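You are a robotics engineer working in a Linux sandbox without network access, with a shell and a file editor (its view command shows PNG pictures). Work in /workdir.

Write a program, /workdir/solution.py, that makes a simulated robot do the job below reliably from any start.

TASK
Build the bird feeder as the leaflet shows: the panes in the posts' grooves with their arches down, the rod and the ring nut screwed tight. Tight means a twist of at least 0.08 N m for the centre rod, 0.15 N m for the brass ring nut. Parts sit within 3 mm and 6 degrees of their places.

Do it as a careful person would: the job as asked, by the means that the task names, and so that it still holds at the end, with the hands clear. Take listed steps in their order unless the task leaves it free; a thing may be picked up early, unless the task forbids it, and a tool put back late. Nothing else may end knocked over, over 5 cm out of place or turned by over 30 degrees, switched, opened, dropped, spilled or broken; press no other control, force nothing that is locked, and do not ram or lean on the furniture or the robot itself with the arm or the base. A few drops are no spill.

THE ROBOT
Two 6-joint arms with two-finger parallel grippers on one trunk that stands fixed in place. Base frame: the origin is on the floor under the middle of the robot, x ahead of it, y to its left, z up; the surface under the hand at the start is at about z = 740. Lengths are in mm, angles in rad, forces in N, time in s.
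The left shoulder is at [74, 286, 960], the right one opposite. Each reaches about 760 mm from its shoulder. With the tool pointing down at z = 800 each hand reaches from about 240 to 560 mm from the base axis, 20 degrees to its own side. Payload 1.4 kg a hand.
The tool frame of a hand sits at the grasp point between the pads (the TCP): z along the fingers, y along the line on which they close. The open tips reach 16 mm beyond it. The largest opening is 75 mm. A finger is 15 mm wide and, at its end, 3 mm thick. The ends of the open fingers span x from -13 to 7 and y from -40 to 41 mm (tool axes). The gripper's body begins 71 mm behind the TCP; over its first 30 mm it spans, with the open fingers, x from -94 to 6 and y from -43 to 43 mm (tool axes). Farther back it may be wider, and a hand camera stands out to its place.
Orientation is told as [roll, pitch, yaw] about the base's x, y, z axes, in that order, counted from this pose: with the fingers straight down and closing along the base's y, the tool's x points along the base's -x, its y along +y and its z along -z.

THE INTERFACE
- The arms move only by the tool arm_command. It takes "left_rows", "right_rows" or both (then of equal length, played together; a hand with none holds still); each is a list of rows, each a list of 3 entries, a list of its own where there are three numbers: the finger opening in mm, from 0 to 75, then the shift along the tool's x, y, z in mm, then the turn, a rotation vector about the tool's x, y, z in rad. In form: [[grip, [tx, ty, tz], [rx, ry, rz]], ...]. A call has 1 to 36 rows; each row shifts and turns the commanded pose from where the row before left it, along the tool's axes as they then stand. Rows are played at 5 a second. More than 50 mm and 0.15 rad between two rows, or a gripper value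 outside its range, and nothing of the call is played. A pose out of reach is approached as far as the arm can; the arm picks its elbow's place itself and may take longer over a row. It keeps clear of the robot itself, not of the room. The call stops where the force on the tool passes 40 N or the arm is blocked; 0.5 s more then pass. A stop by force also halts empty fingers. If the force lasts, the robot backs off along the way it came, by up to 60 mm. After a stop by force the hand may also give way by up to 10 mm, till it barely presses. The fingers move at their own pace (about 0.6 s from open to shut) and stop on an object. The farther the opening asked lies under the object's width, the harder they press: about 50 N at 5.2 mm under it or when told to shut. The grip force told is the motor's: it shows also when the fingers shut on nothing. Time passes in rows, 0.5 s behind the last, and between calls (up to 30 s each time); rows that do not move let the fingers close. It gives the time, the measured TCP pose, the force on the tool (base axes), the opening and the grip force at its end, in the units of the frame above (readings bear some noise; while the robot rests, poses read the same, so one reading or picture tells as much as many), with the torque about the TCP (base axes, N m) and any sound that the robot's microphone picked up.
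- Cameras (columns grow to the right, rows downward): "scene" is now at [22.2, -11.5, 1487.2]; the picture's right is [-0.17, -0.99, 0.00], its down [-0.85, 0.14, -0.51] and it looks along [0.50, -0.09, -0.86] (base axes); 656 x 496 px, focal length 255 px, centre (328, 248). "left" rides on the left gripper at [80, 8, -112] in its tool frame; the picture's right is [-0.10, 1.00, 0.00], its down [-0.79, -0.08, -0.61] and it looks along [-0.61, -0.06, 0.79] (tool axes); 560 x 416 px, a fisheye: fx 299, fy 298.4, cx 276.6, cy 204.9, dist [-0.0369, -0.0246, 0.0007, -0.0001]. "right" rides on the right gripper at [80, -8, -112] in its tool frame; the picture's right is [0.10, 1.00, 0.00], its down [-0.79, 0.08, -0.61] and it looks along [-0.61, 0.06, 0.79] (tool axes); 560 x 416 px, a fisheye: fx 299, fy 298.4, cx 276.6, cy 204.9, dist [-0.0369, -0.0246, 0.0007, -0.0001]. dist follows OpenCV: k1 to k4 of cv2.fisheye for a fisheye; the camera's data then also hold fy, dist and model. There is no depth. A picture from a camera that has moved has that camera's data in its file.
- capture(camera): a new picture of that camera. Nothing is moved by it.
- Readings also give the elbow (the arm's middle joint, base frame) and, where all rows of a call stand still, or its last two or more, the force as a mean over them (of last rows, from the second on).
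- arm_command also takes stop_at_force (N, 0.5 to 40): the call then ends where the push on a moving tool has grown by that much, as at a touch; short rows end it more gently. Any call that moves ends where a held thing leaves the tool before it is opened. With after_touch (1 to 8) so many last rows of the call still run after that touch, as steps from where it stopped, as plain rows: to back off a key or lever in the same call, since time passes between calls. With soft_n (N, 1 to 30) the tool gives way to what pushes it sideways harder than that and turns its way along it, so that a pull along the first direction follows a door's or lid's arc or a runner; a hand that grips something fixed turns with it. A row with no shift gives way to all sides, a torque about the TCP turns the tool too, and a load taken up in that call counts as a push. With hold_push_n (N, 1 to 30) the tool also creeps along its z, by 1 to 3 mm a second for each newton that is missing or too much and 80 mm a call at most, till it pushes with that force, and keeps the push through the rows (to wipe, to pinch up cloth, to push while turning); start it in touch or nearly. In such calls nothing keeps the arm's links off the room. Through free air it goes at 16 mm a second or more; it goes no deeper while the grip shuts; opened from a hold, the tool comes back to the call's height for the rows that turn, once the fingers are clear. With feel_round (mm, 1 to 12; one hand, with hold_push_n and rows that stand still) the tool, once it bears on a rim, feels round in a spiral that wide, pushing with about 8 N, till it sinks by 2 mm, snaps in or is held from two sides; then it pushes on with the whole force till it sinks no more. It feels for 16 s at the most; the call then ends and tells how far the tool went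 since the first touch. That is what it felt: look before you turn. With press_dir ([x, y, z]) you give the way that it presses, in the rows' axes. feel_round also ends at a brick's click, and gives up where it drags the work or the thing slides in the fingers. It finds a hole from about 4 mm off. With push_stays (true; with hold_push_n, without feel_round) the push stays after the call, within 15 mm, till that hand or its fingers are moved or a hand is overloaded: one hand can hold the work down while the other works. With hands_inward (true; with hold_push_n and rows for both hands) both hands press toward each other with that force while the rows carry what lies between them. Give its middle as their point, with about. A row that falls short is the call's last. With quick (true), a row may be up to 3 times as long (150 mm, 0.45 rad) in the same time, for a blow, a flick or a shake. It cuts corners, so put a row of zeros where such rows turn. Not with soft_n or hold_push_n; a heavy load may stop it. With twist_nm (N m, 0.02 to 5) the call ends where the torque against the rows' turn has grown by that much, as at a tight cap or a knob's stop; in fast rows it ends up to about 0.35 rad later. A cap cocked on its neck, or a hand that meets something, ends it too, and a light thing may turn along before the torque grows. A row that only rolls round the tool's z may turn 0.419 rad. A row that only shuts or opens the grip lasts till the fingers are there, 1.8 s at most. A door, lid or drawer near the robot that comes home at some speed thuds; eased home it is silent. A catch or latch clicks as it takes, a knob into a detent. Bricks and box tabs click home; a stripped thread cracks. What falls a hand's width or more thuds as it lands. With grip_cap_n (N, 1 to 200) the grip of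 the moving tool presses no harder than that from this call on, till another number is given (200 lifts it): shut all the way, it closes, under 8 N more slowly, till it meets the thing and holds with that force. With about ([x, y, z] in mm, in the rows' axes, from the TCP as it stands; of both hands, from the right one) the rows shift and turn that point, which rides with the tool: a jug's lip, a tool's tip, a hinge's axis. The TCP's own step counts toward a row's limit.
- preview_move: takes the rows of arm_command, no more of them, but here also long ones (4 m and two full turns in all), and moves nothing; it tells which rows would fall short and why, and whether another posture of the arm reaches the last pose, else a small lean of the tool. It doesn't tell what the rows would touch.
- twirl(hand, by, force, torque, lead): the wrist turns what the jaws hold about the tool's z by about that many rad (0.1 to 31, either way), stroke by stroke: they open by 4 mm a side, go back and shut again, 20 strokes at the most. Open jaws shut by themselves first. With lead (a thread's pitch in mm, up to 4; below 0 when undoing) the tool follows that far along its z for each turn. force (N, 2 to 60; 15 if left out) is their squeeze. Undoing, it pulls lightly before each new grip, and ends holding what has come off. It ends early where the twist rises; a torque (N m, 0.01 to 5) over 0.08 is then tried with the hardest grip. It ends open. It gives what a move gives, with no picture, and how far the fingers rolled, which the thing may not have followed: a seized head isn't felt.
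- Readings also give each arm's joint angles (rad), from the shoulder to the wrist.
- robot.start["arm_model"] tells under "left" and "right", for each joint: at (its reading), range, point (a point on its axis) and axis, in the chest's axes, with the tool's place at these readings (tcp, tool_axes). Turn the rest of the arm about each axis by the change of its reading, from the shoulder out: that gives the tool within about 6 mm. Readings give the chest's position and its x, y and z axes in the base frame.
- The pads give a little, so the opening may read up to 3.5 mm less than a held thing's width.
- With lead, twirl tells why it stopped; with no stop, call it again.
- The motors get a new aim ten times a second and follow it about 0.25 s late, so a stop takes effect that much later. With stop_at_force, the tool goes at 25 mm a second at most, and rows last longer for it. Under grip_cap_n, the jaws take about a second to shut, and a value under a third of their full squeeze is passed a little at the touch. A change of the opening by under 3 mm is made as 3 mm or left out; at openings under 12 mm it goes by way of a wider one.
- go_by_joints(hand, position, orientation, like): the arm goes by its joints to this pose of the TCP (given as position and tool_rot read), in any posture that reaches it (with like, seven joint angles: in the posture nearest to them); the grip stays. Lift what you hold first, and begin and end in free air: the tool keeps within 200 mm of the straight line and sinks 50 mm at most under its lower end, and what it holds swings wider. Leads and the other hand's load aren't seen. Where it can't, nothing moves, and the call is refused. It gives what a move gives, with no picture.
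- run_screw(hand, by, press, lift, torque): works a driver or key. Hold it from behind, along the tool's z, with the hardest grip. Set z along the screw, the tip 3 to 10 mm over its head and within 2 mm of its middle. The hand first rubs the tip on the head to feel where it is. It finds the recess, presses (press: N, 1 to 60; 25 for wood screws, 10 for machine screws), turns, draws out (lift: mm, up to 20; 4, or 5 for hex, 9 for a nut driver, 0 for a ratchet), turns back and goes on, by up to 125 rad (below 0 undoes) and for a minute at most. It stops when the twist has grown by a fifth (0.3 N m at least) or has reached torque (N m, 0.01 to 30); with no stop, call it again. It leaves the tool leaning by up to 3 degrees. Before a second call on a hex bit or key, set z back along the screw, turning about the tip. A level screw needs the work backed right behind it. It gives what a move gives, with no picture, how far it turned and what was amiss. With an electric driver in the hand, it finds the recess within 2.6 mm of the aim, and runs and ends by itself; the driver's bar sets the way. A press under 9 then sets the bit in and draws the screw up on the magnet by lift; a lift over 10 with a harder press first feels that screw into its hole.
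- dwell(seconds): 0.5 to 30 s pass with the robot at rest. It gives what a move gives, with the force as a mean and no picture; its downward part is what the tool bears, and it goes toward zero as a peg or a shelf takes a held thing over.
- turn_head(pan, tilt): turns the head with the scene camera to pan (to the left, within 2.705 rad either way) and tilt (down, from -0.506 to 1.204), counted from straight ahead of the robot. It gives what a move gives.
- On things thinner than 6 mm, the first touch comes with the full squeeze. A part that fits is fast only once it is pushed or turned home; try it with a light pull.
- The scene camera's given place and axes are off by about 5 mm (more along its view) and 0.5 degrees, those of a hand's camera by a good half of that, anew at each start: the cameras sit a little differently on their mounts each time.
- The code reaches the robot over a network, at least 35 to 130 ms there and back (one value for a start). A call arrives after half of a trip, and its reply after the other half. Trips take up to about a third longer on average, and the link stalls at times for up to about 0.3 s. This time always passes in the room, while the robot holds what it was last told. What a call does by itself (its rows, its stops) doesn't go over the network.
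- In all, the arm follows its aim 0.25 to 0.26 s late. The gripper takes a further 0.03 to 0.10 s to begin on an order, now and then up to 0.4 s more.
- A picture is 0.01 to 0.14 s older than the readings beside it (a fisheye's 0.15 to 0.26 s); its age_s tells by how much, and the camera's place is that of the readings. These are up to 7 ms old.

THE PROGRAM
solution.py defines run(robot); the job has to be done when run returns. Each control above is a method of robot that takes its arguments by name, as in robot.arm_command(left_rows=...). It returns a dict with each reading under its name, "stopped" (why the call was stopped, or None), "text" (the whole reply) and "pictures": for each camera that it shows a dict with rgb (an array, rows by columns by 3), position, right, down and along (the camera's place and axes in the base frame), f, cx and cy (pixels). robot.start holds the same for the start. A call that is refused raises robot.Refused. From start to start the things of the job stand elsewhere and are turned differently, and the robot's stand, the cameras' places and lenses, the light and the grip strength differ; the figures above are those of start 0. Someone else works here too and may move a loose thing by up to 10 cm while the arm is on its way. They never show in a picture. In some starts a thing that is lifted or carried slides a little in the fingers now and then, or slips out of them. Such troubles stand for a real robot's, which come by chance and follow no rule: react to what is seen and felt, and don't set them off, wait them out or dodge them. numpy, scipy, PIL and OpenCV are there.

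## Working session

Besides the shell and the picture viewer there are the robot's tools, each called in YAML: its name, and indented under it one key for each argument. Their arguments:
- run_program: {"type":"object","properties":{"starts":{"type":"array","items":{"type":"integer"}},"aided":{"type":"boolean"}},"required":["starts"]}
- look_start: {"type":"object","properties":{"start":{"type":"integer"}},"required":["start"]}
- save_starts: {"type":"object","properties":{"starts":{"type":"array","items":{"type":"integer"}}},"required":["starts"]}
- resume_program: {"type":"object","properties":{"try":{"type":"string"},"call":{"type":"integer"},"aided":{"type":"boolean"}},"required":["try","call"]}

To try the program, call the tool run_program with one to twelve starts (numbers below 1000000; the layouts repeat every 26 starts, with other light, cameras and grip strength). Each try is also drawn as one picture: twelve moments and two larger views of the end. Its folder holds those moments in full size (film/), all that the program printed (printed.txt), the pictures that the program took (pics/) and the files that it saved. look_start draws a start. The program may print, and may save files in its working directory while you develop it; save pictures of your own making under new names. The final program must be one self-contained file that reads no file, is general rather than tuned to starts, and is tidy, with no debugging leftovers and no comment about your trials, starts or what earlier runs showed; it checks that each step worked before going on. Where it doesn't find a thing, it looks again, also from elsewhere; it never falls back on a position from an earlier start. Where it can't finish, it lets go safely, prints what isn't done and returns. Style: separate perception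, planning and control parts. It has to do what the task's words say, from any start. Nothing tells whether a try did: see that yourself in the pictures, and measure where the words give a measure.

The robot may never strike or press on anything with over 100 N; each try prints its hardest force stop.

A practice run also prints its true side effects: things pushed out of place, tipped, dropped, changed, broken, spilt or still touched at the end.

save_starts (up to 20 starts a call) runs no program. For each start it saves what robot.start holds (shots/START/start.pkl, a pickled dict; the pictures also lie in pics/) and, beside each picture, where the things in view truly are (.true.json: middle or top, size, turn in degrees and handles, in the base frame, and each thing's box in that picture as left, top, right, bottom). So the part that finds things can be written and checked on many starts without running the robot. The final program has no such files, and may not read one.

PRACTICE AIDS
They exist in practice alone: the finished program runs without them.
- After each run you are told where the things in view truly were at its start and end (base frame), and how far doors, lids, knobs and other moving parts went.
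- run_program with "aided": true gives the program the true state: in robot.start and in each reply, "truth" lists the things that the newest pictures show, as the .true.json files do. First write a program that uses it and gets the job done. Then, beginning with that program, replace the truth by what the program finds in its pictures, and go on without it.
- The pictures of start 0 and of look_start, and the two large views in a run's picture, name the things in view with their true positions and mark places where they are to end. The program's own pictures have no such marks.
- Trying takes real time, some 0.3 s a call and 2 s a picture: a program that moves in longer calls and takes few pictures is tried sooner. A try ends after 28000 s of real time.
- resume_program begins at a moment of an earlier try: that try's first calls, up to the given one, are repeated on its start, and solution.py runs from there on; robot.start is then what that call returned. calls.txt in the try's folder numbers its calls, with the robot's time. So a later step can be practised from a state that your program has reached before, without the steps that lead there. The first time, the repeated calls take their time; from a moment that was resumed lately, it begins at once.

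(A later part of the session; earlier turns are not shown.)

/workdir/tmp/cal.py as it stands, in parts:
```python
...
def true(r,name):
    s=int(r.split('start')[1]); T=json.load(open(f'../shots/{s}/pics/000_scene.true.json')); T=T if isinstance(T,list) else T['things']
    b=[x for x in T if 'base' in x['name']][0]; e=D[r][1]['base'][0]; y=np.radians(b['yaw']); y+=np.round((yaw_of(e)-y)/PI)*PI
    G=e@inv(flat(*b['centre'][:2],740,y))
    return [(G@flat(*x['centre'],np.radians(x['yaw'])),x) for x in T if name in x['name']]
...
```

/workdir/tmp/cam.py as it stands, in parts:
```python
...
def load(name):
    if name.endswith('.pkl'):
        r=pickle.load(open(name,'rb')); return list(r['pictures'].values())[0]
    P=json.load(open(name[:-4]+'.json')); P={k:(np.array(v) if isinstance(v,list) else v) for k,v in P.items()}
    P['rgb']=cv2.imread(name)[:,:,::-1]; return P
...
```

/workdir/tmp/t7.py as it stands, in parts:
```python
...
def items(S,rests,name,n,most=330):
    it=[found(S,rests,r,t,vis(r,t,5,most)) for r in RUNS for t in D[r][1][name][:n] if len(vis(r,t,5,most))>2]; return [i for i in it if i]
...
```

```bash
cd /workdir/tmp; python3 - <<'E'
import json,glob,numpy as np
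for s in range(20):
    d={}
    for f in glob.glob(f'../shots/{s}/pics/*.true.json'):
        for t in json.load(open(f))['things']: d[t['name'],tuple(t['centre'])]=t
    out=[]
    for (n,p),t in d.items():
        r=min(np.hypot(p[0]-60,p[1]-k*300) for k in (-1,1))
        if r>590 and abs(p[1])<700 and p[2]<790: out.append(f'{n.split()[-1]}:{r:.0f}')
    print(s,out)
E
cat ../runs/029_start12/printed.txt | tail -5; grep -n "washer" ../runs/029_start12/dev.txt | head -20; cat e_arm.py 2>/dev/null; sed -n 1,180p ../src/e_arm.py
```

```text
0 ['perch:626', 'perch:641', 'cup:685']
1 ['cone:610', 'perch:678', 'perch:627', 'cup:629']
2 ['perch:628']
3 ['cone:654', 'perch:716', 'perch:669']
4 ['cone:690', 'perch:700', 'perch:642']
5 ['perch:670', 'perch:627']
6 ['cone:597', 'perch:664', 'perch:677']
7 ['perch:624', 'perch:606']
8 ['perch:601']
9 ['perch:619', 'perch:695']
10 ['cone:669', 'perch:738']
11 ['perch:651']
12 ['perch:637', 'perch:722', 'cup:705']
13 ['perch:597', 'perch:652', 'perch:605']
14 ['perch:682', 'perch:626']
15 ['perch:626']
16 ['perch:619']
17 ['perch:622', 'perch:677']
18 ['perch:596', 'perch:696', 'perch:642']
19 ['perch:651', 'perch:599', 'perch:633', 'cup:657']
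pane:ok2@52 pane:ok1@134 pane:ok1@187 pane:ok4@240 post:ok1@356 post:ok1@419 perch:FAIL@500(the perch is out of reach) perch:ok1@512 frame:FAIL@554(no frame is to be found) washer:FAIL@955(the washer is out of reach) nut:ok3@957 cup:ok1@1039 cone:ok1@1075 roof:ok1@1126 rod:FAIL@1175(the rod is out of reach)
calls 1279 sim 2900 wait 2758 cpu 388
1177: 955 2114.2  CYCLE washer
1178: 955 2114.2  bring washer ([  0.    0.  190.5])
1179: 955 2114.2   find washer None
1180: 957 2118.9     fit washer L n55 sh0.87/0.89 su0 d[ 3.8 -3.4  0.1][   0.   -0. -101.]
1181: 957 2118.9     fit washer L n55 sh0.87/0.89 su0 d[ 3.8 -3.4  0.1][   0.   -0. -101.]
1182: 957 2118.9   TROUBLE the washer is out of reach
1183: 957 2118.9  AGAIN the washer is out of reach
1184: 957 2118.9  bring washer ([  0.    0.  190.5])
1185: 957 2118.9   TROUBLE the washer is out of reach
1186: 957 2118.9  AGAIN the washer is out of reach
1187: 957 2118.9  bring washer ([  0.    0.  190.5])
1188: 957 2118.9   TROUBLE the washer is out of reach
1189: 957 2118.9  AGAIN the washer is out of reach
1190: 957 2118.9  bring washer ([  0.    0.  190.5])
1191: 957 2118.9   TROUBLE the washer is out of reach
1192: 957 2118.9  AGAIN the washer is out of reach
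1193: 957 2118.9  bring washer ([  0.    0.  190.5])
1194: 957 2118.9   TROUBLE the washer is out of reach
1195: 957 2118.9  AGAIN the washer is out of reach
1196: 957 2118.9  bring washer ([  0.    0.  190.5])


# ======================================================================================================================
# Perception: the arms, and the joint estimate of their errors and of the things' places
# ======================================================================================================================

class Arm:
    """An arm as a chain of nodes. Its readings follow the nominal chain, its true pose the calibrated one."""

    OFFSET, RISE, UPPER, FORE, WRIST, TOOL = 20.0, 41.0, 264.0, vec(-60, 0, 245), 74.0, vec(43.9, 0, 166.4)
    STIFFNESS = vec(80, 80, 80, 11, 10, 10)
    MOST_BEND = 2.7

    def __init__(self, name, start):
        model = start["arm_model"][name]
        self.name, self.side = name, 1 if name == "left" else -1
        self.real = [i for i, (low, high) in enumerate(model["range"]) if high > low]
        self.low, self.high = np.array(model["range"])[self.real].T
        self.high[2] = self.MOST_BEND
        self.foot = np.add(model["point"][0], start["chest position"])
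        self.axes = np.array([-self.side * Z, Y, Y, Y, -self.side * X, Y])
        flange = turn(X * self.side * PI / 2) @ pose(self.TOOL)
        self.nominal = [pose(self.foot), shift(self.OFFSET, 0, self.RISE), pose(Z * self.UPPER), pose(self.FORE),
                        pose(Z * self.WRIST), pose(), flange]
        limbs = {1: limb_shape(((0, 0, 0), (0, 0, self.UPPER + 20), 42)),
                 2: limb_shape(((-55, 0, -10), self.FORE, 36)),
                 3: limb_shape(((0, -36, 0), (0, 36, 0), 32), ((-92, 0, self.WRIST), (-30, 0, self.WRIST), 30),
                               ((-30, 0, 0), (-55, 0, 50), 26))}
        self.links, self.joints, parent = [], [], None
        for i in range(6):
            self.links.append(Node(self.nominal[i], parent))
            parent = Node(pose(), self.links[-1], limbs.get(i), "arm")
            self.joints.append(parent)
        self.tool = Node(flange, parent, gripper_shape(), "gripper")
        self.fingers = [Node(pose(), self.tool, finger_shape(side), "finger") for side in (1, -1)]
        self.case = Node(pose(), self.tool, camera_shape(self.side), "camera")
        self.body = [self.joints[i] for i in limbs] + [self.tool, self.case] + self.fingers
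        self.q, self.gap, self.held, self.pinch = np.zeros(6), 0.0, None, 0.0
        self.read(start)
        self.camera = Node(inv(self.reading) @ camera_pose(start["pictures"][name]), self.tool)

    def read(self, reply):
        """Takes in the readings; the joint angles come in coarse steps, and the tool's pose refines them."""
        q = np.array(reply[self.name + "_joint angles"])[self.real]
        t, jacobian = self.forward(q, nominal=True), self.jacobian(q)
        told = Rotation.from_euler("xyz", reply[self.name + "_tool_rot"]).as_matrix() @ TOOL_DOWN
        misfit = np.r_[reply[self.name + "_position"] - t[:3, 3], rotvec(told @ t[:3, :3].T)]
        weighted = jacobian.T * vec(1e-4, 1e-4, 1e-4, 1, 1, 1)
        self.q = q + np.linalg.solve(weighted @ jacobian + np.eye(6), weighted @ misfit)
        self.gap = float(reply[self.name + "_finger_gap"])
        self.reading = self.forward(self.q, nominal=True)
        for joint, axis, angle in zip(self.joints, self.axes, self.q):
            joint.t = turn(axis * angle)
        for finger, side in zip(self.fingers, (1, -1)):
            finger.t = shift(0, side * self.gap / 2, 0)

    def frames(self, q, nominal=False):
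        """The six joints' frames and the tool's, for any array of postures."""
        q = np.asarray(q, float)
        links = self.nominal if nominal else [node.t for node in self.links + [self.tool]]
        frames, t = [], np.eye(4)
        for i, axis in enumerate(self.axes):
            k = np.zeros((4, 4))
            k[:3, :3] = cross(axis, np.eye(3)).T
            angle = q[..., i, None, None]
            t = t @ links[i] @ (np.eye(4) + np.sin(angle) * k + (1 - np.cos(angle)) * (k @ k))
            frames.append(t)
        return frames + [t @ links[6]]

    def forward(self, q, nominal=False):
        return self.frames(q, nominal)[6]

    def jacobian(self, q):
        """How the TCP shifts and the tool turns, in the base's axes, for each joint."""
        frames = self.frames(q)
        axes = np.array([t[:3, :3] @ axis for t, axis in zip(frames, self.axes)])
        return np.vstack([cross(axes, frames[6][:3, 3] - np.array(frames)[:6, :3, 3]).T, axes.T])

    def _solve(self, t):
        """The nominal chain's postures for an array of tool poses; out of reach, the elbow is straight."""
        wrist = t[..., :3, 3] - t[..., :3, :3] @ self.TOOL - self.foot
        yaw = np.arctan2(wrist[..., 1], wrist[..., 0])
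        c, s = np.cos(yaw)[..., None], np.sin(yaw)[..., None]
        ahead, aside, up = c * t[..., 0, :3] + s * t[..., 1, :3], c * t[..., 1, :3] - s * t[..., 0, :3], t[..., 2, :3]
        swing = np.arccos(np.clip(-self.side * aside[..., 2], -1, 1))
        pitch = (np.arctan2(ahead[..., 2], up[..., 2]) + PI / 2) % (2 * PI) - PI / 2
        c, s = np.cos(pitch), np.sin(pitch)
        roll = np.arctan2(-(ahead[..., 0] * s + up[..., 0] * c) * np.cos(swing)
                          - self.side * aside[..., 0] * np.sin(swing), ahead[..., 0] * c - up[..., 0] * s)
        u = np.hypot(wrist[..., 0], wrist[..., 1]) - self.OFFSET - self.WRIST * s
        v = wrist[..., 2] - self.RISE - self.WRIST * c
        fore = norm(self.FORE)
        bend = np.arccos(np.clip((u * u + v * v - self.UPPER ** 2 - fore ** 2) / (2 * self.UPPER * fore), -1, 1))
        shoulder = np.arctan2(u, v) - np.arctan2(fore * np.sin(bend), self.UPPER + fore * np.cos(bend))
        elbow = bend + math.atan2(-self.FORE[0], self.FORE[2])
        return np.stack([-self.side * yaw, shoulder, elbow, pitch - shoulder - elbow, swing, roll], -1)

    def inverse(self, t, rounds=4):
        """The postures that truly bring the tool to an array of poses, and how far each keeps from the limits."""
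        t = np.asarray(t, float)
        aim = t
        for _ in range(rounds):
            q = self._solve(aim)
            error = inv_all(self.forward(q)) @ t
            aim = self.forward(q, nominal=True) @ error
        q = self._solve(aim)
        return q, self.room(q)

    def room(self, q):
        """How far postures keep from the joints' limits and from a straight elbow."""
        straight = math.atan2(-self.FORE[0], self.FORE[2]) + 0.15
        return np.minimum(np.minimum(q - self.low, self.high - q).min(-1), (q[..., 2] - straight) / 2)


class Estimate:
    """The covariance of the errors of all uncertain nodes: links, camera mounts and things."""

    def __init__(self):
        self.slots, self.covariance = {}, np.zeros((0, 0))

    def doubt(self, node, spread, afresh=False, axes=None):
        """Adds uncertainty to a node: a spread along and round its own axes, or those of a pose in its frame."""
        if node not in self.slots:
            self.slots[node] = slice(len(self.covariance), len(self.covariance) + 6)
            self.covariance = np.pad(self.covariance, (0, 6))
        slot = self.slots[node]
        if afresh:
            self.covariance[slot] = self.covariance[:, slot] = 0
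        root = (np.eye(6) if axes is None else adjoint(axes)) * spread
        self.covariance[slot, slot] += root @ root.T

    def fade(self, node, mean, keep, spread):
        """Lets a node's error, which is drawn anew from place to place, relax toward its mean."""
        slot = self.slots[node]
        node.t = between(mean, node.t, keep)
        self.covariance[slot] *= keep
        self.covariance[:, slot] *= keep
        self.doubt(node, np.multiply(spread, math.sqrt(1 - keep ** 2)))

    def _columns(self, node, reference):
        """How the errors move a node, in its own axes, as seen from a reference (None for the room)."""
        back, columns = inv(node.world()), np.zeros((6, len(self.covariance)))
        for sign, link in ((1, node), (-1, reference)):
            while link is not None:
                if link in self.slots:
                    columns[:, self.slots[link]] += sign * adjoint(back @ link.world())
                link = link.parent
        return columns

    def spread(self, node, reference=None):
        columns = self._columns(node, reference)
        return columns @ self.covariance @ columns.T

    def learn(self, node, reference, before, change, after):
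        """Takes in that a node's pose, seen from a reference, went from a covariance to another by some change."""
        goal = relative(node, reference) @ step(change)
        columns = self._columns(node, reference)
        gain = self.covariance @ columns.T @ np.linalg.inv(before)
        errors = gain @ change
        goal = goal @ step(columns @ errors - change)
        for _ in range(2):
            for each, slot in self.slots.items():
                each.t = each.t @ step(errors[slot])
            errors = gain @ offset(relative(node, reference), goal)
        self.covariance -= gain @ (before - after) @ gain.T
        self.covariance = (self.covariance + self.covariance.T) / 2

    def tell(self, node, reference, t, spread):
        """Takes in that a node has pose t in a reference's frame, with a spread along and round its own axes."""
        before = self.spread(node, reference) + 1e-9 * np.eye(6)
        gain = before @ np.linalg.inv(before + np.diag(np.square(spread)))
        self.learn(node, reference, before, gain @ offset(relative(node, reference), t), before - gain @ before)

    def rehang(self, node, parent):
        """Hangs a node on another parent, where it is now."""
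        slot, columns = self.slots[node], self._columns(node, parent)
        rows = columns @ self.covariance
        self.covariance[slot], self.covariance[:, slot] = rows, rows.T
        self.covariance[slot, slot] = rows @ columns.T
        node.t, node.parent = relative(node, parent), parent
```

```bash
cd /workdir; cp -r src tmp/src_029; cat src/b_shape.py | sed -n 1,156p; grep -n "^def " src/a_geom.py
```

```text
# ======================================================================================================================
# Shapes
# ======================================================================================================================

LIT, BRINK, SKIN, ANY = range(4)


class Shape:
    """A thing's convex solids (for hiding and for collisions) and the edges by which it is found in pictures.

    A LIT edge borders a face that is brighter than what lies beyond it; so does a BRINK, which shows only while the
    next face is turned away. A SKIN edge is an outline with the thing's colour inside, an ANY edge one of any contrast.
    """

    def __init__(self, colour, grain=8.0):
        self.colour, self.grain = colour, grain
        self.solids, self.rounds, self._edges = [], [], []

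    def solid(self, corners):
        corners = np.asarray(corners, float)
        planes = np.unique(ConvexHull(corners).equations.round(5), axis=0)
        self.solids.append((planes, corners, self.grain))

    def line(self, a, b, face, other, kind, pitch=4.0):
        """An edge from a to b between a face and another, both given by their normals."""
        a, b = np.asarray(a, float), np.asarray(b, float)
        n = max(2, round(norm(b - a) / pitch))
        margin = min(0.3, 1.5 / norm(b - a))
        for s in np.linspace(margin, 1 - margin, n):
            self._edges.append(np.r_[a + s * (b - a), unit(b - a), unit(face), unit(other), kind])

    def square(self, x, y, z, half_x, half_y, hole=False, pitch=4.0):
        """The LIT border of a level face, or of a hole in it."""
        for d, e, half, length in ((X, Y, half_x, half_y), (Y, X, half_y, half_x)):
            for s in (-1, 1):
                middle = vec(x, y, z) + s * half * d
                self.line(middle - length * e, middle + length * e, Z, -s * d if hole else s * d, LIT, pitch)

    def mortise(self, x, y, z, half, chamfer):
        """A square hole with a chamfer in a level face."""
        for (d, e), s in itertools.product(((X, Y), (Y, X)), (-1, 1)):
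            low, high = vec(x, y, z - chamfer) + s * half * d, vec(x, y, z) + s * (half + chamfer) * d
            self.line(low - half * e, low + half * e, Z - s * d, -s * d, LIT, 2.4)
            self.line(high - half * e, high + half * e, Z, Z - s * d, BRINK, 2.4)

    def bore(self, t, radius, chamfer=0.0):
        """A round hole in the face that looks along the z of pose t."""
        if chamfer:
            self.circle(t @ shift(0, 0, -chamfer), radius, (-1, 1), (-1, 0), LIT)
            self.circle(t, radius + chamfer, (0, 1), (-1, 1), BRINK)
        else:
            self.circle(t, radius, (0, 1), (-1, 0), LIT)

    def circle(self, t, radius, face, other, kind):
        """A circle round the z of pose t between two faces, their normals given outward and along z."""
        for a in np.linspace(0, 2 * PI, int(np.clip(radius * 2.2 + 0.37, 12, 48)), endpoint=False):
            axes = np.array([t[:3, :3] @ vec(math.cos(a), math.sin(a), 0), t[:3, 2]])
            self._edges.append(np.r_[t[:3, 3] + radius * axes[0], cross(axes[1], axes[0]), unit(face @ axes),
                                     unit(other @ axes), kind])

    def box(self, low, high, kind=None, pitch=4.0):
        self.solid(list(itertools.product(*zip(low, high))))
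        if kind is not None:
            self.edges_of_box(low, high, kind, pitch)

    def edges_of_box(self, low, high, kind, pitch):
        ends = np.sort(np.array([low, high], float), 0)
        for i, j, k in ((0, 1, 2), (1, 2, 0), (2, 0, 1)):
            for sj, sk in itertools.product((0, 1), (0, 1)):
                a, b = ends.copy()
                a[j] = b[j] = ends[sj, j]
                a[k] = b[k] = ends[sk, k]
                self.line(a, b, np.eye(3)[j] * (2 * sj - 1), np.eye(3)[k] * (2 * sk - 1), kind, pitch)

    def cone(self, t, z0, r0, z1, r1, kind=SKIN, ends=(True, True)):
        """A cylinder or a frustum round the z of pose t."""
        a = np.linspace(0, 2 * PI, 12, endpoint=False)
        self.solid(carry(t, np.vstack([np.c_[r * np.cos(a), r * np.sin(a), np.full(12, z)]
                                       for z, r in ((z0, r0), (z1, r1))])))
        if kind is None:
            return
        self.rounds.append((t, z0, r0, z1, r1, kind))
        for shown, z, r, face in zip(ends, (z0, z1), (r0, r1), (-1, 1)):
            if shown:
                self.circle(t @ shift(0, 0, z), r, (0, face), (1, (r0 - r1) / (z1 - z0)), kind)

    def done(self):
        self.edges = np.array(self._edges).reshape(-1, 13)
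        corners = np.vstack([solid[1] for solid in self.solids])
        self.low, self.high = corners.min(0), corners.max(0)
        self.middle = (self.low + self.high) / 2
        self.radius = float(np.linalg.norm(corners - self.middle, axis=1).max())
        most = max(len(solid[0]) for solid in self.solids)
        self.planes = np.array([np.vstack([p] + [p[:1]] * (most - len(p))) for p, _, _ in self.solids])
        self.corners = corners
        return self

    def beads(self):
        """Small balls (x, y, z, radius) spread over the surface; they stand for the shape when it is moved."""
        beads = []
        for _, corners, grain in self.solids:
            points = [corners]
            for a, b, c in corners[ConvexHull(corners).simplices]:
                n = math.ceil(2 * max(norm(b - a), norm(c - a), norm(c - b)) / grain)
                u, v = np.triu_indices(n + 1)
                points.append(a + np.outer(u / n, b - a) + np.outer(1 - v / n, c - a))
            points = np.vstack(points)
            points = points[np.unique(np.floor(points / grain), axis=0, return_index=True)[1]]
            beads.append(np.c_[points, np.full(len(points), 0.35 * grain)])
        return np.vstack(beads)

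    def outline(self, eye):
        """The edges that face an eye: their points, the directions along, outward and off the surface, and kinds."""
        e = self.edges
        sight = unit(eye - e[:, :3])
        face, other = (e[:, 6:9] * sight).sum(1), (e[:, 9:12] * sight).sum(1)
        lit = e[:, 12:] <= BRINK
        shown = np.choose(np.minimum(e[:, 12], 2).astype(int), [face > 0.2, (face > 0.2) & (other < 0), face * other < 0])
        outward = unit(np.where(lit, e[:, 9:12] - e[:, 6:9] * (e[:, 6:9] * e[:, 9:12]).sum(1, keepdims=True),
                                e[:, 6:9] + e[:, 9:12]))
        rows = [np.c_[e[:, :6], outward, np.where(lit, 2 * e[:, 6:9], 0.3 * outward), e[:, 12]][shown]]
        for t, z0, r0, z1, r1, kind in self.rounds:
            x, y, z = carry(inv(t), eye)
            cosine = (r0 + (r1 - r0) * (z - z0) / (z1 - z0)) / (math.hypot(x, y) + 1e-9)
            if abs(cosine) > 0.97:
                continue
            length = math.hypot(z1 - z0, r1 - r0)
            margin = min(0.3, 1.5 / length)
            s = np.linspace(margin, 1 - margin, max(2, round(length / 3)))[:, None]
            for side in (-1, 1):
                a = math.atan2(y, x) + side * math.acos(cosine)
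                out = vec(math.cos(a), math.sin(a), 0)
                p0, p1 = carry(t, [out * r0 + Z * z0, out * r1 + Z * z1])
                out = unit(t[:3, :3] @ (out + Z * (r0 - r1) / (z1 - z0)))
                rest = np.r_[unit(p1 - p0), out, 0.3 * out, kind]
                rows.append(np.c_[p0 + s * (p1 - p0), np.tile(rest, (len(s), 1))])
        rows = np.vstack(rows)
        return rows[:, :3], rows[:, 3:6], rows[:, 6:9], rows[:, 9:12], rows[:, 12].astype(int)

    def hides(self, eye, points, swell=0.0):
        """Which points the solids hide from an eye (all in the shape's frame)."""
        normals, offsets = self.planes[..., :3], self.planes[..., 3]
        start = (normals @ eye + offsets - swell)[..., None]
        slope = normals @ (points - eye).T
        with np.errstate(divide="ignore", invalid="ignore"):
            s = -start / slope
        enter = np.where(slope < 0, s, -np.inf).max(1)
        leave = np.where(slope >= 0, s, np.inf).min(1)
        return ((enter < leave) & (enter < 1) & (leave > 0)).any(0)

    def distance(self, points):
        """A lower bound of each point's distance from the solids (in the shape's frame)."""
        return (self.planes[..., :3] @ points.T + self.planes[..., 3:]).max(1).min(0)
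33:def vec(*values):
37:def norm(v):
41:def unit(v):
46:def cross(a, b):
52:def wrap(angle, period=2 * PI):
56:def rot(v):
61:def rotvec(r):
70:def pose(p=(0, 0, 0), r=None):
78:def shift(x, y, z):
82:def turn(v):
86:def flat(x, y, z, yaw):
90:def spun(t, pivot, yaw):
95:def moved_by(t, shifts):
103:def turned_by(t, turns, pivot):
110:def yaw_of(t):
114:def inv(t):
118:def inv_all(ts):
126:def carry(t, points):
130:def step(v):
135:def offset(a, b):
141:def adjoint(t):
149:def between(a, b, share):
154:def angle_between(a, b):
158:def rotation_onto(a, b):
```

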